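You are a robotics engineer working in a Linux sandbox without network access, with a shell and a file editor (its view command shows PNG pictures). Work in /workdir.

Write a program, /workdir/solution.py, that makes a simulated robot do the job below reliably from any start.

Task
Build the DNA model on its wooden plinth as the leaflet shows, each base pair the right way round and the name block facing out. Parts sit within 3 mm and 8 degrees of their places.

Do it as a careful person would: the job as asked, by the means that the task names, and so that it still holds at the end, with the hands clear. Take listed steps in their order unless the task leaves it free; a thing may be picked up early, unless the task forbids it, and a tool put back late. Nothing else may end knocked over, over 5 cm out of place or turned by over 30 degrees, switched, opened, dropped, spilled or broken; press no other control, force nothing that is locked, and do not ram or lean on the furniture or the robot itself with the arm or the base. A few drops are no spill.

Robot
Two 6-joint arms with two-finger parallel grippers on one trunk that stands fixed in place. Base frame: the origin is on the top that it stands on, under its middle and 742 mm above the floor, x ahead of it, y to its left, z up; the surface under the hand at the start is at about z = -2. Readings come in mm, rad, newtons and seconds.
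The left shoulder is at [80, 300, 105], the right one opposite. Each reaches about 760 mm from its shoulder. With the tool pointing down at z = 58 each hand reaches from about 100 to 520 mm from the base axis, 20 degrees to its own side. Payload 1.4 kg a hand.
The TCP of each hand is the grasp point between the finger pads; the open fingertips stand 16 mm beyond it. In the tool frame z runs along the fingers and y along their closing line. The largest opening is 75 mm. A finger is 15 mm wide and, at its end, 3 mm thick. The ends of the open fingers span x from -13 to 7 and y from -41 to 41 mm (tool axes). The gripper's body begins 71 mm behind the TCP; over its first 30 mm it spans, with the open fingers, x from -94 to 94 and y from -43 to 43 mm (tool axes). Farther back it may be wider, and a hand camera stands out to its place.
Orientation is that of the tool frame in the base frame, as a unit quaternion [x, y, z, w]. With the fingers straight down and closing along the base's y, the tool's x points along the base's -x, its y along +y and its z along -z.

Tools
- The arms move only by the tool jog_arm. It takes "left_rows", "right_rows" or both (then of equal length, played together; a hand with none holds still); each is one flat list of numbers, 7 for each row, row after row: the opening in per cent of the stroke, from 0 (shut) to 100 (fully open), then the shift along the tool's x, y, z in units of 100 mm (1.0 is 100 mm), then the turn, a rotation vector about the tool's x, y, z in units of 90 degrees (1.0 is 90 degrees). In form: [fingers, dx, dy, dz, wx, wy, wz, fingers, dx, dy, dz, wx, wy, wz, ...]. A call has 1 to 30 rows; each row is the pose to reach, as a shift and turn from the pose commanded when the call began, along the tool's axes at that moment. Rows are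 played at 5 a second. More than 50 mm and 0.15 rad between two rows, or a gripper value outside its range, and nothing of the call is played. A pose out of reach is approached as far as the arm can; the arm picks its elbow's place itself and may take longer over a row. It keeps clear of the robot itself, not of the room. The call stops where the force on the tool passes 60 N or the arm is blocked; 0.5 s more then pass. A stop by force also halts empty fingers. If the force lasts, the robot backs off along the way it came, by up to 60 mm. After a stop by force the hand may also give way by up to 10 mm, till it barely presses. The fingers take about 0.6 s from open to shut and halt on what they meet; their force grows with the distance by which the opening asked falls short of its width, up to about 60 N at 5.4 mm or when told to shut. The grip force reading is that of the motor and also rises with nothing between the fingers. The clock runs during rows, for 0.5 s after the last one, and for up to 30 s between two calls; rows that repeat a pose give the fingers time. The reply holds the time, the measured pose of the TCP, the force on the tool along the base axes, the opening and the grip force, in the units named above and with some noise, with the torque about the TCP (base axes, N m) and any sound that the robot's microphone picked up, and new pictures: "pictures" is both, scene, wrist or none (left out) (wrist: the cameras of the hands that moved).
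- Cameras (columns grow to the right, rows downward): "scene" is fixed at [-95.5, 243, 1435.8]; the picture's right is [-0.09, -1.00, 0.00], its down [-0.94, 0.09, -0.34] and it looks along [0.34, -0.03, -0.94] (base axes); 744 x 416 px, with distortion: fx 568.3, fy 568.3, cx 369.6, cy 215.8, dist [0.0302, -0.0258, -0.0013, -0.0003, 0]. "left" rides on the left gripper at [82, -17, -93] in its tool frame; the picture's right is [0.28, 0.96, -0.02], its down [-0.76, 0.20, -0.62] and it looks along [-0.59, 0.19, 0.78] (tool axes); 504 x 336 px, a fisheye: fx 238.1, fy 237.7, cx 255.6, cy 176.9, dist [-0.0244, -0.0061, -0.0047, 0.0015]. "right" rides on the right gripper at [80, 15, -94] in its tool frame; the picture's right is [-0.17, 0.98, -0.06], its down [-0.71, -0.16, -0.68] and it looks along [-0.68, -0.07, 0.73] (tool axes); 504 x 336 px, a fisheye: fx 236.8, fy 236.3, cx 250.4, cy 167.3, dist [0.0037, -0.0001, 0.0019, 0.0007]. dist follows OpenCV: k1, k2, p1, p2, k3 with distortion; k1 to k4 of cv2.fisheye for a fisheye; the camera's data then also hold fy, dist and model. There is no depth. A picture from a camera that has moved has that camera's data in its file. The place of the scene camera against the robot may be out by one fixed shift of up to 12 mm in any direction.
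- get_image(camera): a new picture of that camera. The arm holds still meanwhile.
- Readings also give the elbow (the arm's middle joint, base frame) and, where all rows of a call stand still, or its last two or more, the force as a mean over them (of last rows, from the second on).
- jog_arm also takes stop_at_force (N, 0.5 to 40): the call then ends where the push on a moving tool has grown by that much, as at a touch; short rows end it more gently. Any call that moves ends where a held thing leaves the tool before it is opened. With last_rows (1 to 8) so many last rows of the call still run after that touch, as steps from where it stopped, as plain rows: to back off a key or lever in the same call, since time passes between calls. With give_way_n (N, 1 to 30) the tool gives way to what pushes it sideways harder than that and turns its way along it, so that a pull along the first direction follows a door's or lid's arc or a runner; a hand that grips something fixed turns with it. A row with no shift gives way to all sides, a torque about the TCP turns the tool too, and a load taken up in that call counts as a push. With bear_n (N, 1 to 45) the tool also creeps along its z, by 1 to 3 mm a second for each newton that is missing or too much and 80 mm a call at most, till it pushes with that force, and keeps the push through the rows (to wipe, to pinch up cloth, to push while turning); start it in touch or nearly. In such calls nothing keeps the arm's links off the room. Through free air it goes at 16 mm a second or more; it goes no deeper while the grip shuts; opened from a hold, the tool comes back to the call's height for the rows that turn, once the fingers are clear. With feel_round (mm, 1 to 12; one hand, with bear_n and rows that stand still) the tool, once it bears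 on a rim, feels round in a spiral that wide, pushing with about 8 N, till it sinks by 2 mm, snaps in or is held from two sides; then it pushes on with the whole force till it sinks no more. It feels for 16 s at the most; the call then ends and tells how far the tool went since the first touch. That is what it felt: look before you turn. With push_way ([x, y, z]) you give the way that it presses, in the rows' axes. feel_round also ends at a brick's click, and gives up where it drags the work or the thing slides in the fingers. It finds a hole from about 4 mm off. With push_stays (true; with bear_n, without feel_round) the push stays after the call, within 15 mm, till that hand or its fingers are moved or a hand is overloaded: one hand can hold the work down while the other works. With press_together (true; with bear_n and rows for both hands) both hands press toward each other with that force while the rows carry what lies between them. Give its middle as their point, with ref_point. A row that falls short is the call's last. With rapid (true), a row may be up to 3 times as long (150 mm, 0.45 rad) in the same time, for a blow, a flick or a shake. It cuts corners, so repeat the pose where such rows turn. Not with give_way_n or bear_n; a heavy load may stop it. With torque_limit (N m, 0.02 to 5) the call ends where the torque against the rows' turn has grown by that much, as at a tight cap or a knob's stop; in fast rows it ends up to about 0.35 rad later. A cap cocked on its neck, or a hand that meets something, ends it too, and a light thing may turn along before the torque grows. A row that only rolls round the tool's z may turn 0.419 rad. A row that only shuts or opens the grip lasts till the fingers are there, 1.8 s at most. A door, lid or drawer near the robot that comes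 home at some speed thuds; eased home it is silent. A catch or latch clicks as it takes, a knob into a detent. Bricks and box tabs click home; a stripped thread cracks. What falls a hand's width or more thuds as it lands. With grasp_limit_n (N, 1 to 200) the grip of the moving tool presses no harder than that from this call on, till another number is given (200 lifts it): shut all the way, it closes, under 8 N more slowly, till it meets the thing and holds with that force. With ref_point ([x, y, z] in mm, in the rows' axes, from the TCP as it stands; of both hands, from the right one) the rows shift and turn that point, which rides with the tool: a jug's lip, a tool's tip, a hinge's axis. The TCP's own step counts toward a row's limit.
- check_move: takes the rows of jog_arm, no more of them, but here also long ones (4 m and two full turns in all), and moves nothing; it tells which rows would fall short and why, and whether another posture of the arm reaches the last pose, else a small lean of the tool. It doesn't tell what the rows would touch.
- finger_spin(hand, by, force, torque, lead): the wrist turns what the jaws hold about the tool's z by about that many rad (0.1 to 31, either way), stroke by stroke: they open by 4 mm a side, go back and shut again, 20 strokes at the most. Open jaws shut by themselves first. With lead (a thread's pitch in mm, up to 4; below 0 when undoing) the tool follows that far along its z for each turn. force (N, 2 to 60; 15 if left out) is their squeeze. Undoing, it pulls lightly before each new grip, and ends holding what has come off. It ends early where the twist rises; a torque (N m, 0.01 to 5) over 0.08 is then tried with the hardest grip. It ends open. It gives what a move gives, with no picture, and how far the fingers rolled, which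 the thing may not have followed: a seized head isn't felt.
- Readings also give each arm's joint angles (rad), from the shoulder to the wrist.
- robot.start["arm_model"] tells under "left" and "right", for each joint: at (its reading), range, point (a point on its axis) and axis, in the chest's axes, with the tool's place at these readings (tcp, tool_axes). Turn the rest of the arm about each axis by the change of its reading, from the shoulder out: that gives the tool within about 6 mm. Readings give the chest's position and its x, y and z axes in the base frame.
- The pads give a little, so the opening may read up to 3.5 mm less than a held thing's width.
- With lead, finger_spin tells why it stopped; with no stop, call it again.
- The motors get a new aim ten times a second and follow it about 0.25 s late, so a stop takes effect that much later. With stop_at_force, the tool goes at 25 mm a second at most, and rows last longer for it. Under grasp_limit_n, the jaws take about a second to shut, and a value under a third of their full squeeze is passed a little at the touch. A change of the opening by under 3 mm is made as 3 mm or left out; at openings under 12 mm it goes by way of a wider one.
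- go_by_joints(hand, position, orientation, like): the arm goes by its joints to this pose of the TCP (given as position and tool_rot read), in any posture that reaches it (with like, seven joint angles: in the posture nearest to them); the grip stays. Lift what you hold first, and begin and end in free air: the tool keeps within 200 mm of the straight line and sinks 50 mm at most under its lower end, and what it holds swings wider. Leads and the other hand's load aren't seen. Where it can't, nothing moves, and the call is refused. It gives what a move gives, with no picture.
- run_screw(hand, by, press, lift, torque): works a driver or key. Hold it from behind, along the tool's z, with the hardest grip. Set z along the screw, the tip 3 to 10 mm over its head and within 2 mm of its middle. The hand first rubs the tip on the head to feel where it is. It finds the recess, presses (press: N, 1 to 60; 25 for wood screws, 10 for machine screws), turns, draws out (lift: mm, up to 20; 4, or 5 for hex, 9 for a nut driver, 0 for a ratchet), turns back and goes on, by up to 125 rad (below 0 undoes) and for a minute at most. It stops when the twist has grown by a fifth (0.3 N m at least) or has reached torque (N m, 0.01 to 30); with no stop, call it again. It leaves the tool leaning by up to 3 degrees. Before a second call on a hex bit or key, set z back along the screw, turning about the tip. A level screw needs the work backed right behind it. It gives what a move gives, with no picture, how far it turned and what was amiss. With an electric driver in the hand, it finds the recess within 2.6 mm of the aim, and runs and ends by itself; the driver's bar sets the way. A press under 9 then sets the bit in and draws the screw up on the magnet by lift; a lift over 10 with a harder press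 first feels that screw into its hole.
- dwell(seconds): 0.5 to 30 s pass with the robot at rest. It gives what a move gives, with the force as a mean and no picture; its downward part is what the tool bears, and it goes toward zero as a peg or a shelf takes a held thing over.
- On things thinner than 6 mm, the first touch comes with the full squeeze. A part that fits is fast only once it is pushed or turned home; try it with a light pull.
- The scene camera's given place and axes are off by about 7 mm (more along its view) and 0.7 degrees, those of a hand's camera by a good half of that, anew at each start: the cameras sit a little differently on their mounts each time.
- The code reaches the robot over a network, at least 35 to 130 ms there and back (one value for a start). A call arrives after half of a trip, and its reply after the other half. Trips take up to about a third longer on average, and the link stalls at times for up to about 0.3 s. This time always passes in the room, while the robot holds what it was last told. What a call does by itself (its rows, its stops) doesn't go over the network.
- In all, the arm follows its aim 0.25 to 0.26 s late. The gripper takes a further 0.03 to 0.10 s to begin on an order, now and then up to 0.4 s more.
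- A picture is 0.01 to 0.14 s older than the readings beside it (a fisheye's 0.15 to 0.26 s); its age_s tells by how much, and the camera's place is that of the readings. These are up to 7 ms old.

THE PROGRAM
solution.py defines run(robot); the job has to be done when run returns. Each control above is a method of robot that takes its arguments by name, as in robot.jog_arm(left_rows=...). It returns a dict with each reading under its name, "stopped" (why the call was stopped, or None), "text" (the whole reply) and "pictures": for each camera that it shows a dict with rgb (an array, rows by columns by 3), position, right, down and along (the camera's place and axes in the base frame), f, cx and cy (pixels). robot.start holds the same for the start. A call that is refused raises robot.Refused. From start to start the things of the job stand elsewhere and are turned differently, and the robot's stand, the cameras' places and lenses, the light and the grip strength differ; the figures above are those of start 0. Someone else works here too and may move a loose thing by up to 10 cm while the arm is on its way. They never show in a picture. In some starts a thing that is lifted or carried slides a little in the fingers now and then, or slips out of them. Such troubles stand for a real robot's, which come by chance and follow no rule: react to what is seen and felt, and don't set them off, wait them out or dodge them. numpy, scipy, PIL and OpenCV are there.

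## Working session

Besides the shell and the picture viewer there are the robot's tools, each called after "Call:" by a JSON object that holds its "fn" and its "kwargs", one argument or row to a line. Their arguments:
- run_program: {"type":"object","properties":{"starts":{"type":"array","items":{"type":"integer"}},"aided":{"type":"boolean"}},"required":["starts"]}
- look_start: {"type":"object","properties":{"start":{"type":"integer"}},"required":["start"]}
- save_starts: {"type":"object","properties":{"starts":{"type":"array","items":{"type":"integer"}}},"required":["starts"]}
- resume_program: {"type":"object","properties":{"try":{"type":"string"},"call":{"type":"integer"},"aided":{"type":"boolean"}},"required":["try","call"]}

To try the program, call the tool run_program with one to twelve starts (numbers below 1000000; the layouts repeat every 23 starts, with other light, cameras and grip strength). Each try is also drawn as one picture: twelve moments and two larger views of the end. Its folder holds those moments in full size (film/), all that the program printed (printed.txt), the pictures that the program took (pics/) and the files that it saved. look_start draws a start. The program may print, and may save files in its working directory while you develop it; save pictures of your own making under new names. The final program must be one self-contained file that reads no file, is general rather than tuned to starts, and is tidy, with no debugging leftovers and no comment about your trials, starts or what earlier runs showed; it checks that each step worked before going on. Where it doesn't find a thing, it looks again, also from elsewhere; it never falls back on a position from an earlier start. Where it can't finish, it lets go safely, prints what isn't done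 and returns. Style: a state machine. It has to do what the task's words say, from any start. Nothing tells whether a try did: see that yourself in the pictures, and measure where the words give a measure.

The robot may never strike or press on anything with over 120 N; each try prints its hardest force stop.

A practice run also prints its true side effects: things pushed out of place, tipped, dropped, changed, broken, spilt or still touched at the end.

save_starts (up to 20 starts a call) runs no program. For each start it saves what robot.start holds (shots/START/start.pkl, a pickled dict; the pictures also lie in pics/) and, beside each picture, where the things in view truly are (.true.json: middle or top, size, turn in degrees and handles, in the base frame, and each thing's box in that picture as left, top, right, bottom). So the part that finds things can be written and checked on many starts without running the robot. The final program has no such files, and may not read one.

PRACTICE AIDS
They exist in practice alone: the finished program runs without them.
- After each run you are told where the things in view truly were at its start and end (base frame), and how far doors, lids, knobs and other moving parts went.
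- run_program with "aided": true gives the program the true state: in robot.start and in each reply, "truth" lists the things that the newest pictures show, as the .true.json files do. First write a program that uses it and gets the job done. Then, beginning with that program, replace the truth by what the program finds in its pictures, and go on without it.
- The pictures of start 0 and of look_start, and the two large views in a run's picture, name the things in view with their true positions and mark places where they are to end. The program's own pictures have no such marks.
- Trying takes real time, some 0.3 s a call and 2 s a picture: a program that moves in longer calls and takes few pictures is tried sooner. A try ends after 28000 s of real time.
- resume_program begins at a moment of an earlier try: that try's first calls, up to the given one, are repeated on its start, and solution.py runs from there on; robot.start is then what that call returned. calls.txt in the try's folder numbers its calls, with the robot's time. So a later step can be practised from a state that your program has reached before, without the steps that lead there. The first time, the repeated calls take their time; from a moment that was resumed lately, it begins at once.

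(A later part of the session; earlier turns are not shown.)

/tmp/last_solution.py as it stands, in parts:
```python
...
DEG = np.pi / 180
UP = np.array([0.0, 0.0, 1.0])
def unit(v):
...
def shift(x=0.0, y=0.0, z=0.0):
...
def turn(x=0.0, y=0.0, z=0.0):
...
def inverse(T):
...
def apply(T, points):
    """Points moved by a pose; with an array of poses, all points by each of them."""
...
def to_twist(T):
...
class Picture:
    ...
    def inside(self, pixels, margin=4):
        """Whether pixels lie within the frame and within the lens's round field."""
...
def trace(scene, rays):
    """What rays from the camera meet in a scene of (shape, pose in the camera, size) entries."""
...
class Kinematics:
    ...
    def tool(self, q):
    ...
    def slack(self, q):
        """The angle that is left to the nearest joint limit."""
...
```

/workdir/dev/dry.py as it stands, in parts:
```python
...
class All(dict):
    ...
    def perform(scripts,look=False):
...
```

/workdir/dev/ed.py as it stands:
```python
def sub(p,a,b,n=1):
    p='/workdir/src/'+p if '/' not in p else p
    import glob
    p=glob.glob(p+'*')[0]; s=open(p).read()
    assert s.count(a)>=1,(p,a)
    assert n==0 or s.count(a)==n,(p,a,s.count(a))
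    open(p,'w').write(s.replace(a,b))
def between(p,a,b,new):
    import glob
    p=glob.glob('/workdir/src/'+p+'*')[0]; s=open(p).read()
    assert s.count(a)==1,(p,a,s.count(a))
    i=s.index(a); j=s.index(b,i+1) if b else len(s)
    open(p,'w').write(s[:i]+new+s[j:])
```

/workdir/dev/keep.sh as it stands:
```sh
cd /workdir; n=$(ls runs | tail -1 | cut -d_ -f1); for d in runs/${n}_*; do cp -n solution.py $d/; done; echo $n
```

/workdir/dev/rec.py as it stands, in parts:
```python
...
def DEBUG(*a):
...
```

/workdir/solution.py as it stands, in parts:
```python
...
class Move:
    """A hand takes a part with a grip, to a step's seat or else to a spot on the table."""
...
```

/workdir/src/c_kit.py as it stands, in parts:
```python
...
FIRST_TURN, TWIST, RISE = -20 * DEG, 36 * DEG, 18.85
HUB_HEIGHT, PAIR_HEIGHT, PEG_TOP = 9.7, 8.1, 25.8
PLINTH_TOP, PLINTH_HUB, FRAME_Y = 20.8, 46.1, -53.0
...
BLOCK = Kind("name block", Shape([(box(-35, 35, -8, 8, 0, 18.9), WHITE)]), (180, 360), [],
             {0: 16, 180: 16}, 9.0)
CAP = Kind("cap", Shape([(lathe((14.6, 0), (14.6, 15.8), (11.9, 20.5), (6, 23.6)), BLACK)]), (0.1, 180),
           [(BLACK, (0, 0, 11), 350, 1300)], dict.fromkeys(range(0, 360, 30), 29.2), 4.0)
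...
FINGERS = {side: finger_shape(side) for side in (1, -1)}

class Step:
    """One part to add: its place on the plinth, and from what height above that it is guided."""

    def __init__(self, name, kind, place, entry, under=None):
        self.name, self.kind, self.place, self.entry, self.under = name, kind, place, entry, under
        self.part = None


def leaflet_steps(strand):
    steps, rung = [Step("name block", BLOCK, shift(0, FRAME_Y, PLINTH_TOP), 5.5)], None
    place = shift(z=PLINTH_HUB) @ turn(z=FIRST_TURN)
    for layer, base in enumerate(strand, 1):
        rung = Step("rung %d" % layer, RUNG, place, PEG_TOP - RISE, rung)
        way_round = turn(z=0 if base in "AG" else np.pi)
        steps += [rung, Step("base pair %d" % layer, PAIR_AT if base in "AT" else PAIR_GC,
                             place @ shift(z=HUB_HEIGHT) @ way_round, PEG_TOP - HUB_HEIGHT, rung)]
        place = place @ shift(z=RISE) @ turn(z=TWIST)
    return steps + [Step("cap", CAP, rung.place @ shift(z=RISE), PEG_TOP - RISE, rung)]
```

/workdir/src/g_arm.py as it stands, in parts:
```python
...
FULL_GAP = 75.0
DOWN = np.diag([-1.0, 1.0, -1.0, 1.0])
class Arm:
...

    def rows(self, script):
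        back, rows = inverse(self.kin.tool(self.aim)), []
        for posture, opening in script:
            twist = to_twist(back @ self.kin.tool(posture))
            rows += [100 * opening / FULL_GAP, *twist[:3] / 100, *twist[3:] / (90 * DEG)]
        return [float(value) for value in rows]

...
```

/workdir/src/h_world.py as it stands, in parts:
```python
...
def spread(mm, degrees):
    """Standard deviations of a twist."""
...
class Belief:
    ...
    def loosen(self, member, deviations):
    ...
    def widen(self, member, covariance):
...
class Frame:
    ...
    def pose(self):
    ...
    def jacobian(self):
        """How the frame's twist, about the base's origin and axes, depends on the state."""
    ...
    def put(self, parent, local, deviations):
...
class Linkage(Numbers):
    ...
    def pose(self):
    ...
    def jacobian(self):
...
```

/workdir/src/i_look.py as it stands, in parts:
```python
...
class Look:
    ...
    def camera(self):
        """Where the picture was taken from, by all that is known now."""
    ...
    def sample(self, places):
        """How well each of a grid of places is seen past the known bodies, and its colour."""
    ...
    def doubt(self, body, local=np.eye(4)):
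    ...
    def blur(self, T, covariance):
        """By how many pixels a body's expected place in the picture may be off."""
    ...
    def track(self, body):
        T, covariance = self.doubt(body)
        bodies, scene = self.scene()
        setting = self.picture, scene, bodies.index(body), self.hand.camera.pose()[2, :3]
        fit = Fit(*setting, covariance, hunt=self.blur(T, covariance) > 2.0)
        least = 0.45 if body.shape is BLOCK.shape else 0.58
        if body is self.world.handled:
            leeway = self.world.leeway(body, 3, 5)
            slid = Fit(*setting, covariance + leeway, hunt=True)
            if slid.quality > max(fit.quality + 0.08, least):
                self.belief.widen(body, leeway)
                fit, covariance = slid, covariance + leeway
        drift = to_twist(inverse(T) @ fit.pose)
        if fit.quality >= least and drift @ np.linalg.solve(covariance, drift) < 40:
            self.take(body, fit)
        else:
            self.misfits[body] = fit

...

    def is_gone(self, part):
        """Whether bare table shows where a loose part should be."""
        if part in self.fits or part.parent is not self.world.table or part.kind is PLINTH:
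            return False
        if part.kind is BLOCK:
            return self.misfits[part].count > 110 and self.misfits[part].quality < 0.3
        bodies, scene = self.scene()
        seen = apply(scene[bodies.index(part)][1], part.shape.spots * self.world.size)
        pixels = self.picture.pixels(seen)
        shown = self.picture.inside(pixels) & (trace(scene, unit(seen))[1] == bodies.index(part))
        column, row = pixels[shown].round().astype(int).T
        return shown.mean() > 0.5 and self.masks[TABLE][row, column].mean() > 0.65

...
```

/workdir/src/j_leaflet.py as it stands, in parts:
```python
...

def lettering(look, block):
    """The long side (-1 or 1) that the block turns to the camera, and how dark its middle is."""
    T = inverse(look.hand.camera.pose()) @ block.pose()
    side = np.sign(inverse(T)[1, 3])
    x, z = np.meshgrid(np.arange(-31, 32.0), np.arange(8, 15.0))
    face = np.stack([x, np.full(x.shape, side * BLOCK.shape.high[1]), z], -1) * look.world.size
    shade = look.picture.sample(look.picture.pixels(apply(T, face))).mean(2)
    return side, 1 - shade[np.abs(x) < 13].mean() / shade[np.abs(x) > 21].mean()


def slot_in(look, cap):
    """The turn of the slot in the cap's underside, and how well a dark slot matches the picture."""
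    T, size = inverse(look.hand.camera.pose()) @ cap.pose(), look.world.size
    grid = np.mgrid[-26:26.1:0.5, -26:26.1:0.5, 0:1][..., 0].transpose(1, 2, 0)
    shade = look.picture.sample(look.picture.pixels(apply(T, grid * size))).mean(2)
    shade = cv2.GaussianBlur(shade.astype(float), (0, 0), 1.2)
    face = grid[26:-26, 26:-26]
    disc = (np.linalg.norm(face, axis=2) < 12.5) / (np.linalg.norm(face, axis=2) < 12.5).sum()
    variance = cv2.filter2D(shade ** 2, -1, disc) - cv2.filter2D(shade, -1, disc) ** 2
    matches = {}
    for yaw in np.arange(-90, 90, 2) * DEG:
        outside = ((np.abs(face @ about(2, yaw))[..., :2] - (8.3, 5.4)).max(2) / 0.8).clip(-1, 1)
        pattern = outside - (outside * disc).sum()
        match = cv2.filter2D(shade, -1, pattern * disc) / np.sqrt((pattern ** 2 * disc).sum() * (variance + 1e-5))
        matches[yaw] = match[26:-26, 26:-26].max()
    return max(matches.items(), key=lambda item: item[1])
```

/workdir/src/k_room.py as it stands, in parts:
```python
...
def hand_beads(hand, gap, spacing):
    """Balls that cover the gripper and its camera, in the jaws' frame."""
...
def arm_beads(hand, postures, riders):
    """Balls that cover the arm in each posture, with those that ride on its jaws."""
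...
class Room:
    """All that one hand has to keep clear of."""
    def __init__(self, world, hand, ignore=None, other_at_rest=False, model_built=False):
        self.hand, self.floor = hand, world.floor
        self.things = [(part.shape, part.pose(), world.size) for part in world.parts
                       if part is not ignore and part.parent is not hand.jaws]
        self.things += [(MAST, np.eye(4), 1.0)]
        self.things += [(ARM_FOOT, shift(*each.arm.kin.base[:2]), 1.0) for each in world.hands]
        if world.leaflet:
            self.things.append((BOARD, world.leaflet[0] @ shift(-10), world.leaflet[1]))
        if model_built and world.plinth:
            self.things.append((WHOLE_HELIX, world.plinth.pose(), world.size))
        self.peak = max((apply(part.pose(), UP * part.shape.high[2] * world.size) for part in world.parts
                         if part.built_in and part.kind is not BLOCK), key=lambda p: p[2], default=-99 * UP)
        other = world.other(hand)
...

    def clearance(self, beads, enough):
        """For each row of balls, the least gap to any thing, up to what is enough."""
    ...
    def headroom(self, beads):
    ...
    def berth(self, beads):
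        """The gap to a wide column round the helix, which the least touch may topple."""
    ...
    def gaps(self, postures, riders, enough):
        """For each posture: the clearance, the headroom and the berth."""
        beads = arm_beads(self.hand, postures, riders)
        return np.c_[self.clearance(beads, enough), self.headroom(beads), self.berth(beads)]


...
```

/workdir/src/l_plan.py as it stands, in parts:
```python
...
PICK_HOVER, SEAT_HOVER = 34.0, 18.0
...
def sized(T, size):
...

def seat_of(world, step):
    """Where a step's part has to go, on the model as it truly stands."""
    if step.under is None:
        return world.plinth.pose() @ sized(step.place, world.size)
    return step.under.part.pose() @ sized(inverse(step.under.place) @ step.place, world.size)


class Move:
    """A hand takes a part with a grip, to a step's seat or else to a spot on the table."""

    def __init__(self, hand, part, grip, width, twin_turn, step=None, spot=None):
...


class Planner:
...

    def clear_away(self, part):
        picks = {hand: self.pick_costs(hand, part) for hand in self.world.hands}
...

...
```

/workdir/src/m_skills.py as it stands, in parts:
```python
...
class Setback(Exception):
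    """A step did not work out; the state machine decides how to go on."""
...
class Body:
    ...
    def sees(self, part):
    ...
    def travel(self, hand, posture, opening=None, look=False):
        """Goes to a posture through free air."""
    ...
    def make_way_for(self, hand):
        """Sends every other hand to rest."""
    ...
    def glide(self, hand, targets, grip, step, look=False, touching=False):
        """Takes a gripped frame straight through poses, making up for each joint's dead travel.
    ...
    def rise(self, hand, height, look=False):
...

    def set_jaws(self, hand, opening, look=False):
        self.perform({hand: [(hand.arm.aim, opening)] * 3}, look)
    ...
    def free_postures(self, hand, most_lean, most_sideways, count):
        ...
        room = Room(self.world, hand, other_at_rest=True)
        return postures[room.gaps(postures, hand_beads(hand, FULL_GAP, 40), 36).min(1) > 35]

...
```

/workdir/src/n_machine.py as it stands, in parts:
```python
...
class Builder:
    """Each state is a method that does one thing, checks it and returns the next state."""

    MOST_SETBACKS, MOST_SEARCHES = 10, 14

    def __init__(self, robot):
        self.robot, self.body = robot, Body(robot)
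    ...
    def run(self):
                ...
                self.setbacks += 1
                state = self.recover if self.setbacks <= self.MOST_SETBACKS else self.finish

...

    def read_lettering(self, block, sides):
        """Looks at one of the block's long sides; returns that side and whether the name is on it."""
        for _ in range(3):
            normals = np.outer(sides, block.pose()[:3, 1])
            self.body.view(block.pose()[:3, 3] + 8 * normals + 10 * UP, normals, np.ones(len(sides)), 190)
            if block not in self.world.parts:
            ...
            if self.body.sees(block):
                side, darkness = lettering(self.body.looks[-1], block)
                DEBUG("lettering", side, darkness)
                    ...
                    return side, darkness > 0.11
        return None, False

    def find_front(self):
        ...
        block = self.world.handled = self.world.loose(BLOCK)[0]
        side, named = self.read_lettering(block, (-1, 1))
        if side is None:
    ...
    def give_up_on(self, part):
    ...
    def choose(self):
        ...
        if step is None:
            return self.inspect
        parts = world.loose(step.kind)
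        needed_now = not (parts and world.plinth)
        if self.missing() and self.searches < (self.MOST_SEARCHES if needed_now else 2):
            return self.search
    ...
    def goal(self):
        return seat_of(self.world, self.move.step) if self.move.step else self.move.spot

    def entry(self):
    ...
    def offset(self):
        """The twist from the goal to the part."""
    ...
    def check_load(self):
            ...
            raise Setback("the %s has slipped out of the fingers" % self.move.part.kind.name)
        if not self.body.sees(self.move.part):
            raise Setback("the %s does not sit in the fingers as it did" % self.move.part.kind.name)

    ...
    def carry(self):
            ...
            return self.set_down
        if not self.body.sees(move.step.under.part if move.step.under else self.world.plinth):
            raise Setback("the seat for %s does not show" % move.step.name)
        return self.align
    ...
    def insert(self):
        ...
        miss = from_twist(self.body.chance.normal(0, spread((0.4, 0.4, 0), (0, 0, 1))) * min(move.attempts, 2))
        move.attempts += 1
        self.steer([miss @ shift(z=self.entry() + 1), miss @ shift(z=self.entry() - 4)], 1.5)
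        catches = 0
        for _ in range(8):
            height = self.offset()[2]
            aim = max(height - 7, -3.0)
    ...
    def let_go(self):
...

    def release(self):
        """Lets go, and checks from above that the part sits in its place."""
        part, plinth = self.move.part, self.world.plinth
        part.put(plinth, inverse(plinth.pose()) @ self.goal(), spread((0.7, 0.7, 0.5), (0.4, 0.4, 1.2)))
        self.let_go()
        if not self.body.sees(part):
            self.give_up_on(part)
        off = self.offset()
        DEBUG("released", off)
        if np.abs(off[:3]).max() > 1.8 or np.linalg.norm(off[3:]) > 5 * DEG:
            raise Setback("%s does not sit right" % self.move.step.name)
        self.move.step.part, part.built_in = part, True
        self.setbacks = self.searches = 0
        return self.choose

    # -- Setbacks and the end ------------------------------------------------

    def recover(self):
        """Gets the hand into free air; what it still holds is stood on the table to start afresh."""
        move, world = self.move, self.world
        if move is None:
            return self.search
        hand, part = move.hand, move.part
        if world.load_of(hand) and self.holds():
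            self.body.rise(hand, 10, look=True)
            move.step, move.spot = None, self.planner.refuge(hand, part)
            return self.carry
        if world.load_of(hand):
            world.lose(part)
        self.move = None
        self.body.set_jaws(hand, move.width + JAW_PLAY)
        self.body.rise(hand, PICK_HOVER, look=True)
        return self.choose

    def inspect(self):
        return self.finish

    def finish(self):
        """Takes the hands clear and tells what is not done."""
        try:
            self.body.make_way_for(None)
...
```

View /workdir/view/a.png

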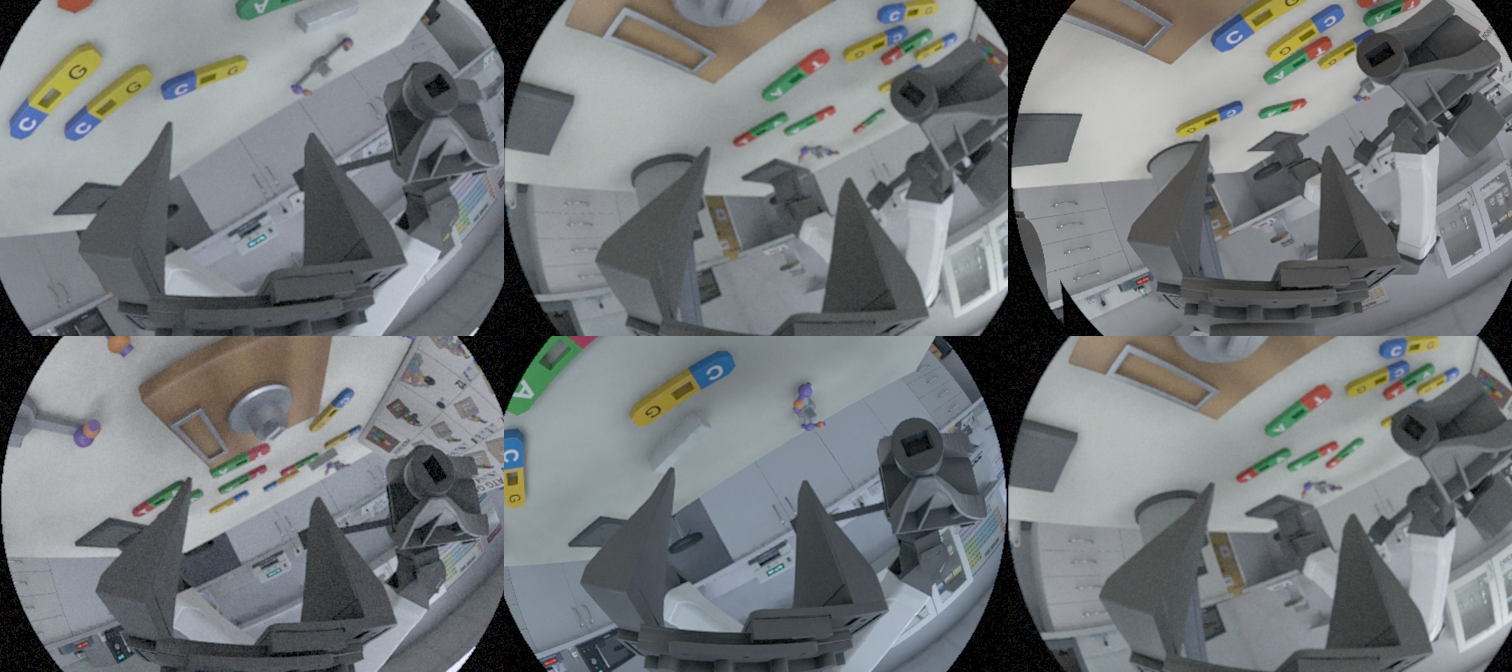

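```bash
cd /workdir && PYTHONPATH=dev python - <<'E'
from ed import *
between('c_','class Step:','def leaflet_steps','''class Step:
    """One part to add, and its place on the plinth.

    snug: how far above its place the part binds, so that it has to be pressed from there on.
    entry: from how far above that its seat guides it.
    under: the step that adds its seat.
    """

    def __init__(self, name, kind, place, entry, under=None, snug=0.0):
        self.name, self.kind, self.place = name, kind, place
        self.entry, self.under, self.snug, self.part = entry, under, snug, None


''')
sub('c_','''rung.place @ shift(z=RISE), PEG_TOP - RISE, rung)]''','''rung.place @ shift(z=RISE), 2.3, rung, snug=4.7)]''')
sub('g_','''1e-3

''','''1e-3
    # How hard each joint pulls toward its aim, in N mm for a rad.
    STIFFNESS = np.array([80, 80, 80, 10, 10, 10]) * 1e3

''')
sub('g_','''    def rows(self, script):''','''    def bearing_down(self, posture, force):
        """How far beyond a posture the joints must aim for the TCP to push straight down."""
        return -force * self.kin.jacobian(posture, self.kin.tool(posture)[:3, 3])[2] / self.STIFFNESS

    def rows(self, script):''')
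# lettering
between('j_','def lettering','def slot_in','''# The strokes of the name on the block, in half millimetres.
NAME = ([(8, 1), (8, 18), (16, 18), (21, 13), (21, 6), (16, 1), (8, 1)], [(27, 18), (27, 1), (39, 18), (39, 1)],
        [(45, 18), (53, 1), (61, 18)], [(48, 12), (58, 12)])


def lettering(look, block):
    """The long side (-1 or 1) that the block turns to the camera, and whether the name is on it.

    The answer is None where the picture leaves a doubt.
    """
    def strokes(shade, blur):
        shade = cv2.GaussianBlur(shade.astype(np.float32), (0, 0), blur)
        return shade - cv2.blur(shade, (13, 1))

    eye = apply(inverse(block.pose()), look.hand.camera.pose()[:3, 3])
    side = np.sign(eye[1])
    x, z = np.meshgrid(-side * np.arange(-22, 22, 0.5), np.arange(18.5, 3.5, -0.5))
    pixels, shown = look.shown(block, np.c_[x.ravel(), np.full(x.size, side * BLOCK.shape.high[1]), z.ravel()])
    face = strokes(np.log(look.picture.sample(pixels.reshape(*x.shape, 2)).mean(2).clip(0.02)), 1.2)
    name = strokes(cv2.polylines(np.ones((20, 70)), [np.array(line) for line in NAME], False, 0, 2), 1.9)
    match = (cv2.matchTemplate(face, name, cv2.TM_CCOEFF_NORMED).clip(0)
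             * cv2.matchTemplate(face, name, cv2.TM_CCOEFF)).max() / (name ** 2).sum()
    plain_to_see = shown.mean() > 0.8 and abs(eye[1]) * 190 ** 2 > 0.25 * np.linalg.norm(eye) ** 3
    DEBUG("lettering", side, float(match), shown.mean(), eye)
    return side, True if match > 0.15 else False if match < 0.05 and plain_to_see else None


''')
between('i_','''        bodies, scene = self.scene()
        seen = apply(scene[bodies.index(part)][1], part.shape.spots''','''        column, row = pixels[shown]''','''        pixels, shown = self.shown(part, part.shape.spots)
''')
sub('i_','''    def is_gone(self, part):''','''    def shown(self, part, points):
        """The pixels of points of a part, and whether the part should show there."""
        bodies, scene = self.scene()
        seen = apply(scene[bodies.index(part)][1], points * self.world.size)
        pixels = self.picture.pixels(seen)
        return pixels, self.picture.inside(pixels) & (trace(scene, unit(seen))[1] == bodies.index(part))

    def is_gone(self, part):''')
sub('i_','''                self.belief.widen(body, leeway)
''','''                DEBUG("slid", body.kind.name, fit.quality, slid.quality, to_twist(inverse(T) @ slid.pose))
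                self.belief.widen(body, leeway)
''')
between('n_','''                side, darkness = lettering''','''        return None, False''','''                side, named = lettering(self.body.looks[-1], block)
                if named is not None:
                    return side, named
''')
sub('n_','''def read_lettering(self, block, sides):''','''def read_lettering(self, block):''')
sub('n_','''np.outer(sides, block.pose()[:3, 1])''','''np.outer((-1, 1), block.pose()[:3, 1])''')
sub('n_','''np.ones(len(sides)), 190''','''np.ones(2), 190''')
sub('n_','''self.read_lettering(block, (-1, 1))''','''self.read_lettering(block)''')
# room
sub('k_','''if part.built_in and part.kind is not BLOCK), key=lambda p: p[2], default=-99 * UP)''','''if part.parent is world.plinth and part.kind is not BLOCK),
                        key=lambda p: p[2], default=-99 * UP)''')
sub('k_','''"""For each posture: the clearance, the headroom and the berth."""''','''"""For each posture: the clearance, the height over any part that may lie unseen, and the berth."""''')
sub('k_','''self.headroom(beads), self.berth''','''self.headroom(beads) - 22, self.berth''')
sub('m_','''return postures[room.gaps(postures, hand_beads(hand, FULL_GAP, 40), 36).min(1) > 35]''','''return postures[(room.gaps(postures, hand_beads(hand, FULL_GAP, 40), 36) > (35, 18, 35)).all(1)]''')
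# seat
between('l_','def seat_of','class Move','''def seat_of(world, step):
    """Where a step's part has to go on the model as it truly stands, eased toward the plinth's axis."""
    place = world.plinth.pose() @ sized(step.place, world.size)
    if step.under is None:
        return place
    seat = step.under.part.pose() @ sized(inverse(step.under.place) @ step.place, world.size)
    return shift(*(0.5 * (place - seat)[:2, 3]).clip(-0.6, 0.6)) @ seat


''')
sub('l_','''    def clear_away(self, part):''','''    def thumb(self, part, top, force):
        """The hand, and its jaws' pose on the top of a part, to press it with a finger's outer face."""
        options = []
        for hand in self.world.hands:
            arm, room = hand.arm, Room(self.world, hand, part, other_at_rest=True)
            for side, yaw in itertools.product(FINGERS, np.arange(0, 360, 10) * DEG):
                grip = turn(z=yaw) @ DOWN @ turn(x=side * 80 * DEG) @ shift(3, -5 * side, -3)
                postures, leans = hand.reach(np.array([shift(z=z) @ top for z in (-6, PICK_HOVER)]), grip)
                if leans.max() > DEG or arm.kin.slack(postures[0] + arm.bearing_down(postures[0], force)) < 0.05:
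                    continue
                beads = arm_beads(hand, postures, hand_beads(hand, 0.0, 7))
                gap = min(room.clearance(beads[:, beads[0, :, 3] > 0], 25).min(), room.headroom(beads).min(),
                          4 * room.clearance(beads, 8).min())
                if gap > 5:
                    reach = np.linalg.norm(top[:2, 3] - arm.kin.base[:2])
                    options.append((reach / 30 + 3 * postures[0, 5] ** 2 - gap, hand, grip))
        if not options:
            raise Setback("no hand can press the %s" % part.kind.name)
        DEBUG("thumb", len(options), min(option[0] for option in options))
        return min(options, key=lambda option: option[0])[1:]

    def clear_away(self, part):''')
sub('m_','''    def set_jaws(self''','''    def push(self, hand, forces):
        """Adds these downward forces, one for each row, to the hand's present push."""
        arm = hand.arm
        self.perform({hand: [(arm.aim + arm.bearing_down(arm.read, force), arm.opening) for force in forces]})

    def set_jaws(self''')
# machine
sub('n_','''        return seat_of(self.world, self.move.step) if self.move.step else self.move.spot
''','''        step = self.move.step
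        return seat_of(self.world, step) @ shift(z=step.snug * self.world.size) if step else self.move.spot
''')
sub('n_','''        if not self.body.sees(self.move.part):
            raise Setback("the %s does not sit in''','''        if self.move.step and not self.body.sees(self.move.part):
            raise Setback("the %s does not sit in''')
sub('n_','''        if not self.body.sees(move.step.under.part if move.step.under else self.world.plinth):
''','''        built = [self.world.plinth] + [step.part for step in self.steps if step.part]
        if not any(map(self.body.sees, built[-2:])):
''')
sub('n_','''        move.attempts += 1
''','''        move.attempts += 1
        if move.part.kind is CAP:
            # The cap's shadow on its seat would pass for a slide in the fingers.
            self.world.handled = None
''')
between('n_','''    def release(self):''','''    # -- Setbacks and the end''','''    def release(self):
        """Lets go, and checks from above that the part sits in its place."""
        step, part, plinth = self.move.step, self.move.part, self.world.plinth
        sunk = np.clip(-self.offset()[2], 0, step.snug)
        part.put(plinth, inverse(plinth.pose()) @ self.goal() @ shift(z=-sunk),
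                 spread((0.7, 0.7, 0.5), (0.4, 0.4, 1.2)))
        self.let_go()
        if not self.body.sees(part):
            self.give_up_on(part)
        off = self.offset() + sunk * np.eye(6)[2]
        DEBUG("released", off, part.local[:2, 3])
        if np.abs(off[:3]).max() > 2.0 or np.linalg.norm(off[3:]) > 5 * DEG:
            raise Setback("%s does not sit right" % step.name)
        return self.press if step.snug else self.tick_off

    def press(self):
        """Presses the cap home as a thumb would: a level hand cannot buckle the helix sideways."""
        body, step, cap = self.body, self.move.step, self.move.part

        def top(above=0.0):
            return shift(*apply(cap.pose(), UP * (CAP.shape.high[2] * self.world.size + above)))

        hand, grip = self.planner.thumb(cap, top(), self.PRESSES[-1])
        body.make_way_for(hand)
        body.travel(hand, hand.reach(top(PICK_HOVER), grip)[0], 0.0, look=True)
        for force in self.PRESSES:
            body.glide(hand, [top(8)], grip, 5, look=True)
            body.glide(hand, [top()], grip, 2)
            body.push(hand, np.linspace(1, 4, 4))
            off = (hand.jaws.pose() @ inverse(grip) - top())[:3, 3]
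            DEBUG("thumb on", off, hand.arm.force)
            if np.abs(off[:2]).max() < 4 and off[2] > -7:
                body.push(hand, np.r_[np.linspace(0, force - 4, 14)[1:], [force - 4] * 3])
                DEBUG("thumb push", (hand.jaws.pose() @ inverse(grip) - top())[:3, 3], hand.arm.force, (hand.arm.read - hand.arm.aim).tolist())
                body.push(hand, np.linspace(0, 4 - force, 11)[1:])
            body.push(hand, (-2, -4))
            self.world.belief.loosen(cap, spread((0.3, 0.3, 3), 0.3))
            body.glide(hand, [top(20)], grip, 6, look=True)
            height = to_twist(inverse(seat_of(self.world, step)) @ cap.pose())[2]
            DEBUG("insert", height)
            if body.sees(cap) and height < (1.2 if force < self.PRESSES[-1] else 2.6):
                return self.tick_off
        if height < step.snug + 1.5:
            print("The cap does not go home.")
            return self.finish
        cap.turn_known = False
        raise Setback("the cap's slot does not take the peg")

    def tick_off(self):
        self.move.step.part, self.move.part.built_in = self.move.part, True
        self.move, self.setbacks, self.searches = None, 0, 0
        return self.choose

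''')
sub('n_','''    MOST_SETBACKS, MOST_SEARCHES = 10, 14
''','''    MOST_SETBACKS, MOST_SEARCHES = 10, 14
    PRESSES = (26, 35, 45)
''')
sub('n_','''state = self.recover if self.setbacks <= self.MOST_SETBACKS else self.finish''','''state = self.recover if self.setbacks <= self.MOST_SETBACKS + 4 else self.finish''')
sub('n_','''            return self.inspect
        parts =''','''            return self.inspect
        if self.setbacks > self.MOST_SETBACKS:
            return self.finish
        parts =''')
sub('n_','''self.body.rise(hand, 10, look=True)''','''self.body.rise(hand, 20, look=True)''')
E
cat > dev/cap_test.py <<'E'
def leaflet_steps(strand):
    return [Step("cap", CAP, shift(z=PLINTH_HUB) @ turn(z=FIRST_TURN-TWIST), 2.3,None,4.7)]
Builder.MOST_SETBACKS=1
E
sed -i 's/B.read_lettering=lambda b,s:.*$/B.read_lettering=lambda b:(-1,True)/' dev/dry.py
(python dev/dry.py runs/007_start1 runs/010_start4 & python dev/dry.py runs/007_start3 runs/010_start12; wait); grep -h "thumb [0-9]" view/dry_{007_start1,007_start3,010_start4,010_start12}.txt; tail -22 view/dry_007_start1.txt | cut -c1-150
```

```text
/007_start3 t 35 moves 22 pics 141 rows 1940 worst 17.73 [] AttributeError: 'NoneType' object has no attribute 'width'
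/007_start1 t 39 moves 26 pics 157 rows 2304 worst 6.09 [] AttributeError: 'NoneType' object has no attribute 'width'
010_start12 t 33 moves 23 pics 145 rows 1932 worst 5.86 [] AttributeError: 'NoneType' object has no attribute 'width'
/010_start4 t 33 moves 23 pics 145 rows 1961 worst 6.4 [] AttributeError: 'NoneType' object has no attribute 'width'
  [283] thumb 21 -16.33 
  [240] thumb 44 -14.34 
  [251] thumb 46 -13.00 
  [253] thumb 46 -12.29 
  File "/workdir/dev/dry.py", line 33, in dry
    try: B.run()
         ~~~~~^^
  File "/workdir/dev/rec.py", line 14, in new
    def new(self,*a,**k): before(self,*a,**k); return old(self,*a,**k)
                                                      ~~~^^^^^^^^^^^^^
  File "/workdir/src/n_machine.py", line 24, in run
    state = state()
  File "/workdir/src/n_machine.py", line 375, in finish
    self.body.make_way_for(None)
    ~~~~~~~~~~~~~~~~~~~~~~^^^^^^
  File "/workdir/src/m_skills.py", line 67, in make_way_for
    self.travel(other, other.rest)
    ~~~~~~~~~~~^^^^^^^^^^^^^^^^^^^
  File "/workdir/src/m_skills.py", line 61, in travel
    self.perform({hand: [(each, opening) for each in hand.arm.paced(way, stride)]}, look)
    ~~~~~~~~~~~~^^^^^^^^^^^^^^^^^^^^^^^^^^^^^^^^^^^^^^^^^^^^^^^^^^^^^^^^^^^^^^^^^^^^^^^^^
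  File "/workdir/dev/dry.py", line 29, in perform
    a.note=lambda r:0; a.played(s,{"stopped":None}); a.read=a.aim-a.lag*.7; a.gap=a.opening or B.move.width-1; h.follow()
                                                                                               ^^^^^^^^^^^^
AttributeError: 'NoneType' object has no attribute 'width'
```

```bash
cd /workdir && sed -i 's/a.opening or B.move.width-1/a.opening or (B.move.width-1 if B.move else 0)/' dev/dry.py && PYTHONPATH=dev python - <<'E'
from ed import *
sub('n_','''self.PRESSES[-1])
        body.make_way_for(hand)
''','''self.PRESSES[-1])
        self.move = Move(hand, cap, grip, 0.0, 0.0, step)
        body.make_way_for(hand)
''')
E
cat src/*.py dev/rec.py dev/cap_test.py > solution.py; python -c "import ast;ast.parse(open('solution.py').read())"
```

```text
(no output)
```

Call:
{"fn": "run_program", "kwargs": {
  "starts": [19,20],
  "aided": true
}}

```text
start 19: the program ran to its end; ended at 123 s after 45 calls; force stops 0; side effects: none; picture: runs/015_start19/film.png
truly, at the start (base frame, mm): model plinth middle [275.0, 252.0, 22.0], turned -85.0 degrees; name block middle [254.0, -143.0, 4.0], turned 19.0 degrees; backbone rung middle [232.0, 366.0, 8.0], turned 3.0 degrees; green and red base pair middle [238.0, 81.0, -1.0], turned 14.0 degrees; backbone rung middle [213.0, 461.0, 8.0], turned 17.0 degrees; green and red base pair middle [244.0, 12.0, -1.0], turned -178.0 degrees; backbone rung middle [43.0, 487.0, 8.0], turned 12.0 degrees; yellow and blue base pair middle [268.0, 138.0, -1.0], turned -7.0 degrees; backbone rung middle [213.0, 603.0, 8.0], turned 179.0 degrees; yellow and blue base pair middle [288.0, -83.0, -1.0], turned -179.0 degrees; backbone rung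 middle [414.0, 340.0, 8.0], turned 12.0 degrees; yellow and blue base pair middle [141.0, -26.0, -1.0], turned -148.0 degrees; backbone rung middle [403.0, 455.0, 8.0], turned 14.0 degrees; green and red base pair middle [377.0, -28.0, -1.0], turned -17.0 degrees; backbone rung middle [387.0, 535.0, 8.0], turned -13.0 degrees; green and red base pair middle [399.0, 113.0, -1.0], turned 1.0 degrees
truly, at the end (base frame, mm): model plinth middle [275.0, 252.0, 22.0], turned -85.0 degrees; name block middle [208.0, -179.0, 4.0], turned 19.0 degrees; backbone rung middle [232.0, 366.0, 8.0], turned 3.0 degrees; green and red base pair middle [238.0, 81.0, -1.0], turned 14.0 degrees; backbone rung middle [213.0, 461.0, 8.0], turned 17.0 degrees; green and red base pair middle [244.0, 12.0, -1.0], turned -178.0 degrees; backbone rung middle [43.0, 487.0, 8.0], turned 12.0 degrees; yellow and blue base pair middle [268.0, 138.0, -1.0], turned -7.0 degrees; backbone rung middle [213.0, 603.0, 8.0], turned 179.0 degrees; yellow and blue base pair middle [288.0, -83.0, -1.0], turned -179.0 degrees; backbone rung middle [414.0, 340.0, 8.0], turned 12.0 degrees; yellow and blue base pair middle [141.0, -26.0, -1.0], turned -148.0 degrees; backbone rung middle [403.0, 455.0, 8.0], turned 14.0 degrees; green and red base pair middle [377.0, -28.0, -1.0], turned -17.0 degrees; backbone rung middle [387.0, 535.0, 8.0], turned -13.0 degrees; green and red base pair middle [399.0, 113.0, -1.0], turned 1.0 degrees
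2 moves 0 setbacks; The model is built.

start 20: the program ran to its end; ended at 179 s after 66 calls; force stops 0; side effects: none; picture: runs/015_start20/film.png
truly, at the start (base frame, mm): model plinth middle [308.0, -142.0, 18.0], turned -86.0 degrees; name block middle [394.0, -469.0, 2.0], turned -12.0 degrees; backbone rung middle [302.0, -13.0, 5.0], turned 14.0 degrees; green and red base pair middle [298.0, -324.0, -4.0], turned 7.0 degrees; backbone rung middle [285.0, 83.0, 5.0], turned 12.0 degrees; green and red base pair middle [315.0, -509.0, -4.0], turned 21.0 degrees; backbone rung middle [299.0, 183.0, 5.0], turned 27.0 degrees; yellow and blue base pair middle [296.0, -388.0, -4.0], turned -10.0 degrees; backbone rung middle [573.0, 187.0, 5.0], turned 119.0 degrees; yellow and blue base pair middle [290.0, -282.0, -4.0], turned 175.0 degrees; backbone rung middle [461.0, -95.0, 5.0], turned -51.0 degrees; yellow and blue base pair middle [252.0, -422.0, -4.0], turned 172.0 degrees; backbone rung middle [448.0, 9.0, 5.0], turned -171.0 degrees; green and red base pair middle [443.0, -441.0, -4.0], turned -12.0 degrees; backbone rung middle [402.0, 361.0, 5.0], turned 134.0 degrees; green and red base pair middle [415.0, -335.0, -4.0], turned 6.0 degrees
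truly, at the end (base frame, mm): model plinth middle [394.0, -178.0, 18.0], turned -145.0 degrees; name block middle [394.0, -469.0, 2.0], turned -12.0 degrees; backbone rung middle [269.0, 87.0, 5.0], turned -25.0 degrees; green and red base pair middle [298.0, -324.0, -4.0], turned 7.0 degrees; backbone rung middle [297.0, 94.0, 5.0], turned -25.0 degrees; green and red base pair middle [315.0, -509.0, -4.0], turned 21.0 degrees; backbone rung middle [299.0, 183.0, 5.0], turned 27.0 degrees; yellow and blue base pair middle [296.0, -388.0, -4.0], turned -10.0 degrees; backbone rung middle [573.0, 187.0, 5.0], turned 119.0 degrees; yellow and blue base pair middle [290.0, -282.0, -4.0], turned 175.0 degrees; backbone rung middle [477.0, -106.0, 5.0], turned -76.0 degrees; yellow and blue base pair middle [252.0, -422.0, -4.0], turned 172.0 degrees; backbone rung middle [467.0, 10.0, 5.0], turned -114.0 degrees; green and red base pair middle [443.0, -441.0, -4.0], turned -12.0 degrees; backbone rung middle [402.0, 361.0, 5.0], turned 134.0 degrees; green and red base pair middle [415.0, -335.0, -4.0], turned 6.0 degrees
3 moves 5 setbacks; Not done: cap.
```

```bash
cd /workdir && sh dev/keep.sh; for s in 19 20; do grep -v "guess\|approach\|cost" runs/015_start$s/trace.txt | sed -E 's/(\.[0-9]{3})[0-9]+/\1/g' | cut -c1-200 | head -50; done
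```

```text
015
[7] t=18 MOVE right cap [497. -61.  -6.] -> [200. -60.] w 30.5 lean -20
  [13] LOSE name block [ 254. -144.   -6.] 0 
  [13] slot -38.00 0.96 
[18] t=58 MOVE left cap [199. -59.  -6.] -> cap w 30.5 lean 0
  [25] align [-0.04 -0.9   6.75] [-0.51  0.19 -0.16] F [ 0.3 -0.6  0.1] q 0.81/43 0.90/673
  [27] insert -3.00 [-0.15 -0.56  0.1 ] [-0.24 -0.21 -0.05] F [0.2 0.1 5.3] q 0.58/43 0.88/639
  [29] released [-0.34 -0.35  0.03] [0.03 0.01 0.1 ] [-0.48  0.08] F [-0.7 -0.5 -0.7] q 0.80/69 0.90/656
  [29] thumb 19 -2.40 
  [33] thumb on [-1.2   0.37 -0.67] [0.7 0.3 4.9] 
  [34] thumb push [-1.97  0.52 -4.43] [-0.5 -2.2 22.5] [-0.002, -0.039, -0.010, 0.330, 0.249, -0.104] 
  [37] insert 2.59 F [ 0.4 -0.8 -1. ] q 0.77/69 0.79/792
  [40] thumb on [-1.4   0.79 -0.89] [0.4 0.7 5.2] 
  [41] thumb push [-2.91  1.08 -7.71] [ 0.1 -1.2 32.5] [-0.001, -0.061, -0.006, 0.424, 0.332, -0.140] 
  [44] insert 0.72 F [-0.6  0.6 -0.7] q 0.97/68 0.78/787
The model is built.
[7] t=18 MOVE right cap [ 581. -505.   -7.] -> [ 320. -580.] w 28.0 lean -40
  [13] slot -62.00 0.95 
[18] t=62 MOVE right cap [ 320. -581.   -7.] -> cap w 28.0 lean 0
  [24] align [ 0.86 -0.03  6.22] [ 0.21 -0.21 -0.01] F [-0.2  0.5  0.9] q 0.95/44 0.96/637
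  [26] insert -3.00 [0.15 0.31 0.2 ] [-0.13 -0.08  0.17] F [0.4 0.7 4.2] q 0.63/43 0.97/608
  [28] released [-0.04  0.29  0.09] [-0.05 -0.01 -0.09] [0.22 0.19] F [-0.7 -0.3 -0.5] q 0.88/58 0.97/647
  [28] thumb 33 -9.48 
  [32] thumb on [-0.25 -0.06 -1.12] [ 0.5 -1.6  4.2] 
  [33] thumb push [-0.85 -0.76 -7.9 ] [-1.1  1.6 24.5] [0.003, -0.069, -0.037, 0.145, -0.394, 0.109] 
  [36] insert 1.47 F [-0.3 -0.4 -0.1] q 0.74/69 0.84/725
  [39] thumb on [ 0.38  0.21 -0.62] [-0.8 -1.2  4.4] 
STOPPED 40 stopped in row 16 (right hand): the arm was blocked (hand on something outside); the commanded pose is now the measured one
  TEXT 40 stops so far: 1
  TEXT 40 stopped in row 16 (right hand): the arm was blocked (hand on something outside); the commanded pose is now the measured one
Setback: the arm was stopped: stopped in row 16 (right hand): the arm was blocked (hand on something outside); the commanded pose is now the measured one
  TEXT 41 stops so far: 1
  TEXT 42 stops so far: 1
[42] t=117 MOVE right cap [ 307. -143.   38.] -> cap w 28.0 lean 0
  TEXT 43 stops so far: 1
  TEXT 44 stops so far: 1
  TEXT 45 stops so far: 1
  TEXT 46 stops so far: 1
  TEXT 47 stops so far: 1
  TEXT 48 stops so far: 1
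Setback: the seat for cap does not show
  TEXT 49 stops so far: 1
  TEXT 50 stops so far: 1
  [50] ADD plinth [212. -12.  -7.] 0.08 
  [50] LOSE rung [285.  83.  -7.] 19 
  [50] ADD rung [286.  86.  -7.] 0.07 
  [50] ADD rung [246.  65.  -7.] 0.06 
  [50] LOSE rung [302. -13.  -7.] 19 
  TEXT 51 stops so far: 1
  TEXT 52 stops so far: 1
Setback: the spot for the cap is no longer free
  TEXT 53 stops so far: 1
  [53] ADD plinth [206.  -7.  -7.] 0.10 
  TEXT 54 stops so far: 1
  [54] ADD plinth [324. -54.  -8.] 0.05 
  [54] LOSE rung [286.  86.  -7.] 4 
  [54] ADD rung [296.  94.  -7.] 0.06 
  [54] ADD rung [269.  86.  -7.] 0.03 
  [54] LOSE rung [447.   8.  -7.] 22 
  [54] ADD rung [453.   9.  -8.] 0.05 
  [54] LOSE rung [246.  65.  -7.] 4 
  TEXT 55 stops so far: 1
  TEXT 56 stops so far: 1
Setback: the spot for the cap is no longer free
  TEXT 57 stops so far: 1
  [57] ADD plinth [331. -57.  -7.] 0.08 
```

```bash
cd /workdir && cat dev/lib.py | sed -n '/def draw/,$p'; (SC=1.5 python dev/replay.py 015_start20 -p 30 36; cp view/a.png /tmp/a1.png; SC=1.5 python dev/replay.py 015_start19 -p 37 44; python -c "
import cv2,numpy as np
cv2.imwrite('/workdir/view/a.png',np.vstack([cv2.imread('/tmp/a1.png'),cv2.imread('/workdir/view/a.png')]))")
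```

```text
def draw(look,sc=2):
    import os
    pic=look.picture
    im=cv2.resize((np.sqrt(pic.rgb[:,:,::-1].clip(0,9))*220).clip(0,255).astype(np.uint8),None,fx=sc,fy=sc,interpolation=cv2.INTER_CUBIC)
    txt=[]
    for f,c in [(f,(0,0,255)) for k,f in look.misfits.items() if k not in look.fits]+[(f,(0,255,0)) for f in look.fits.values()]:
        if not f.count: continue
        for u,m in zip(pic.pixels(apply(f.pose,f.outline.points)),f.matched):
            x,y=((u+.5)*sc).astype(int); im[max(y-1,0):y+1,max(x-1,0):x+1]=c if m else (255,0,255)
        txt.append((pic.pixels(f.pose[:3,3]),f'{f.quality:.2f}',c))
    im=im[::-1,::-1].copy()
    for u,t,c in txt: cv2.putText(im,t,tuple(((pic.size-u)*sc).astype(int)+(8,14)),0,.4,(0,0,0),1)
    if os.environ.get('CROP'): h,w=im.shape[:2]; im=im[int(h*.17):int(h*.9),int(w*.3):int(w*.75)]
    return im
def sheet(ims,cols,out='/workdir/view/a.png'):
    ims=list(ims)
    while len(ims)%cols: ims.append(ims[0]*0)
    cv2.imwrite(out,np.vstack([np.hstack(ims[i:i+cols]) for i in range(0,len(ims),cols)]))
```

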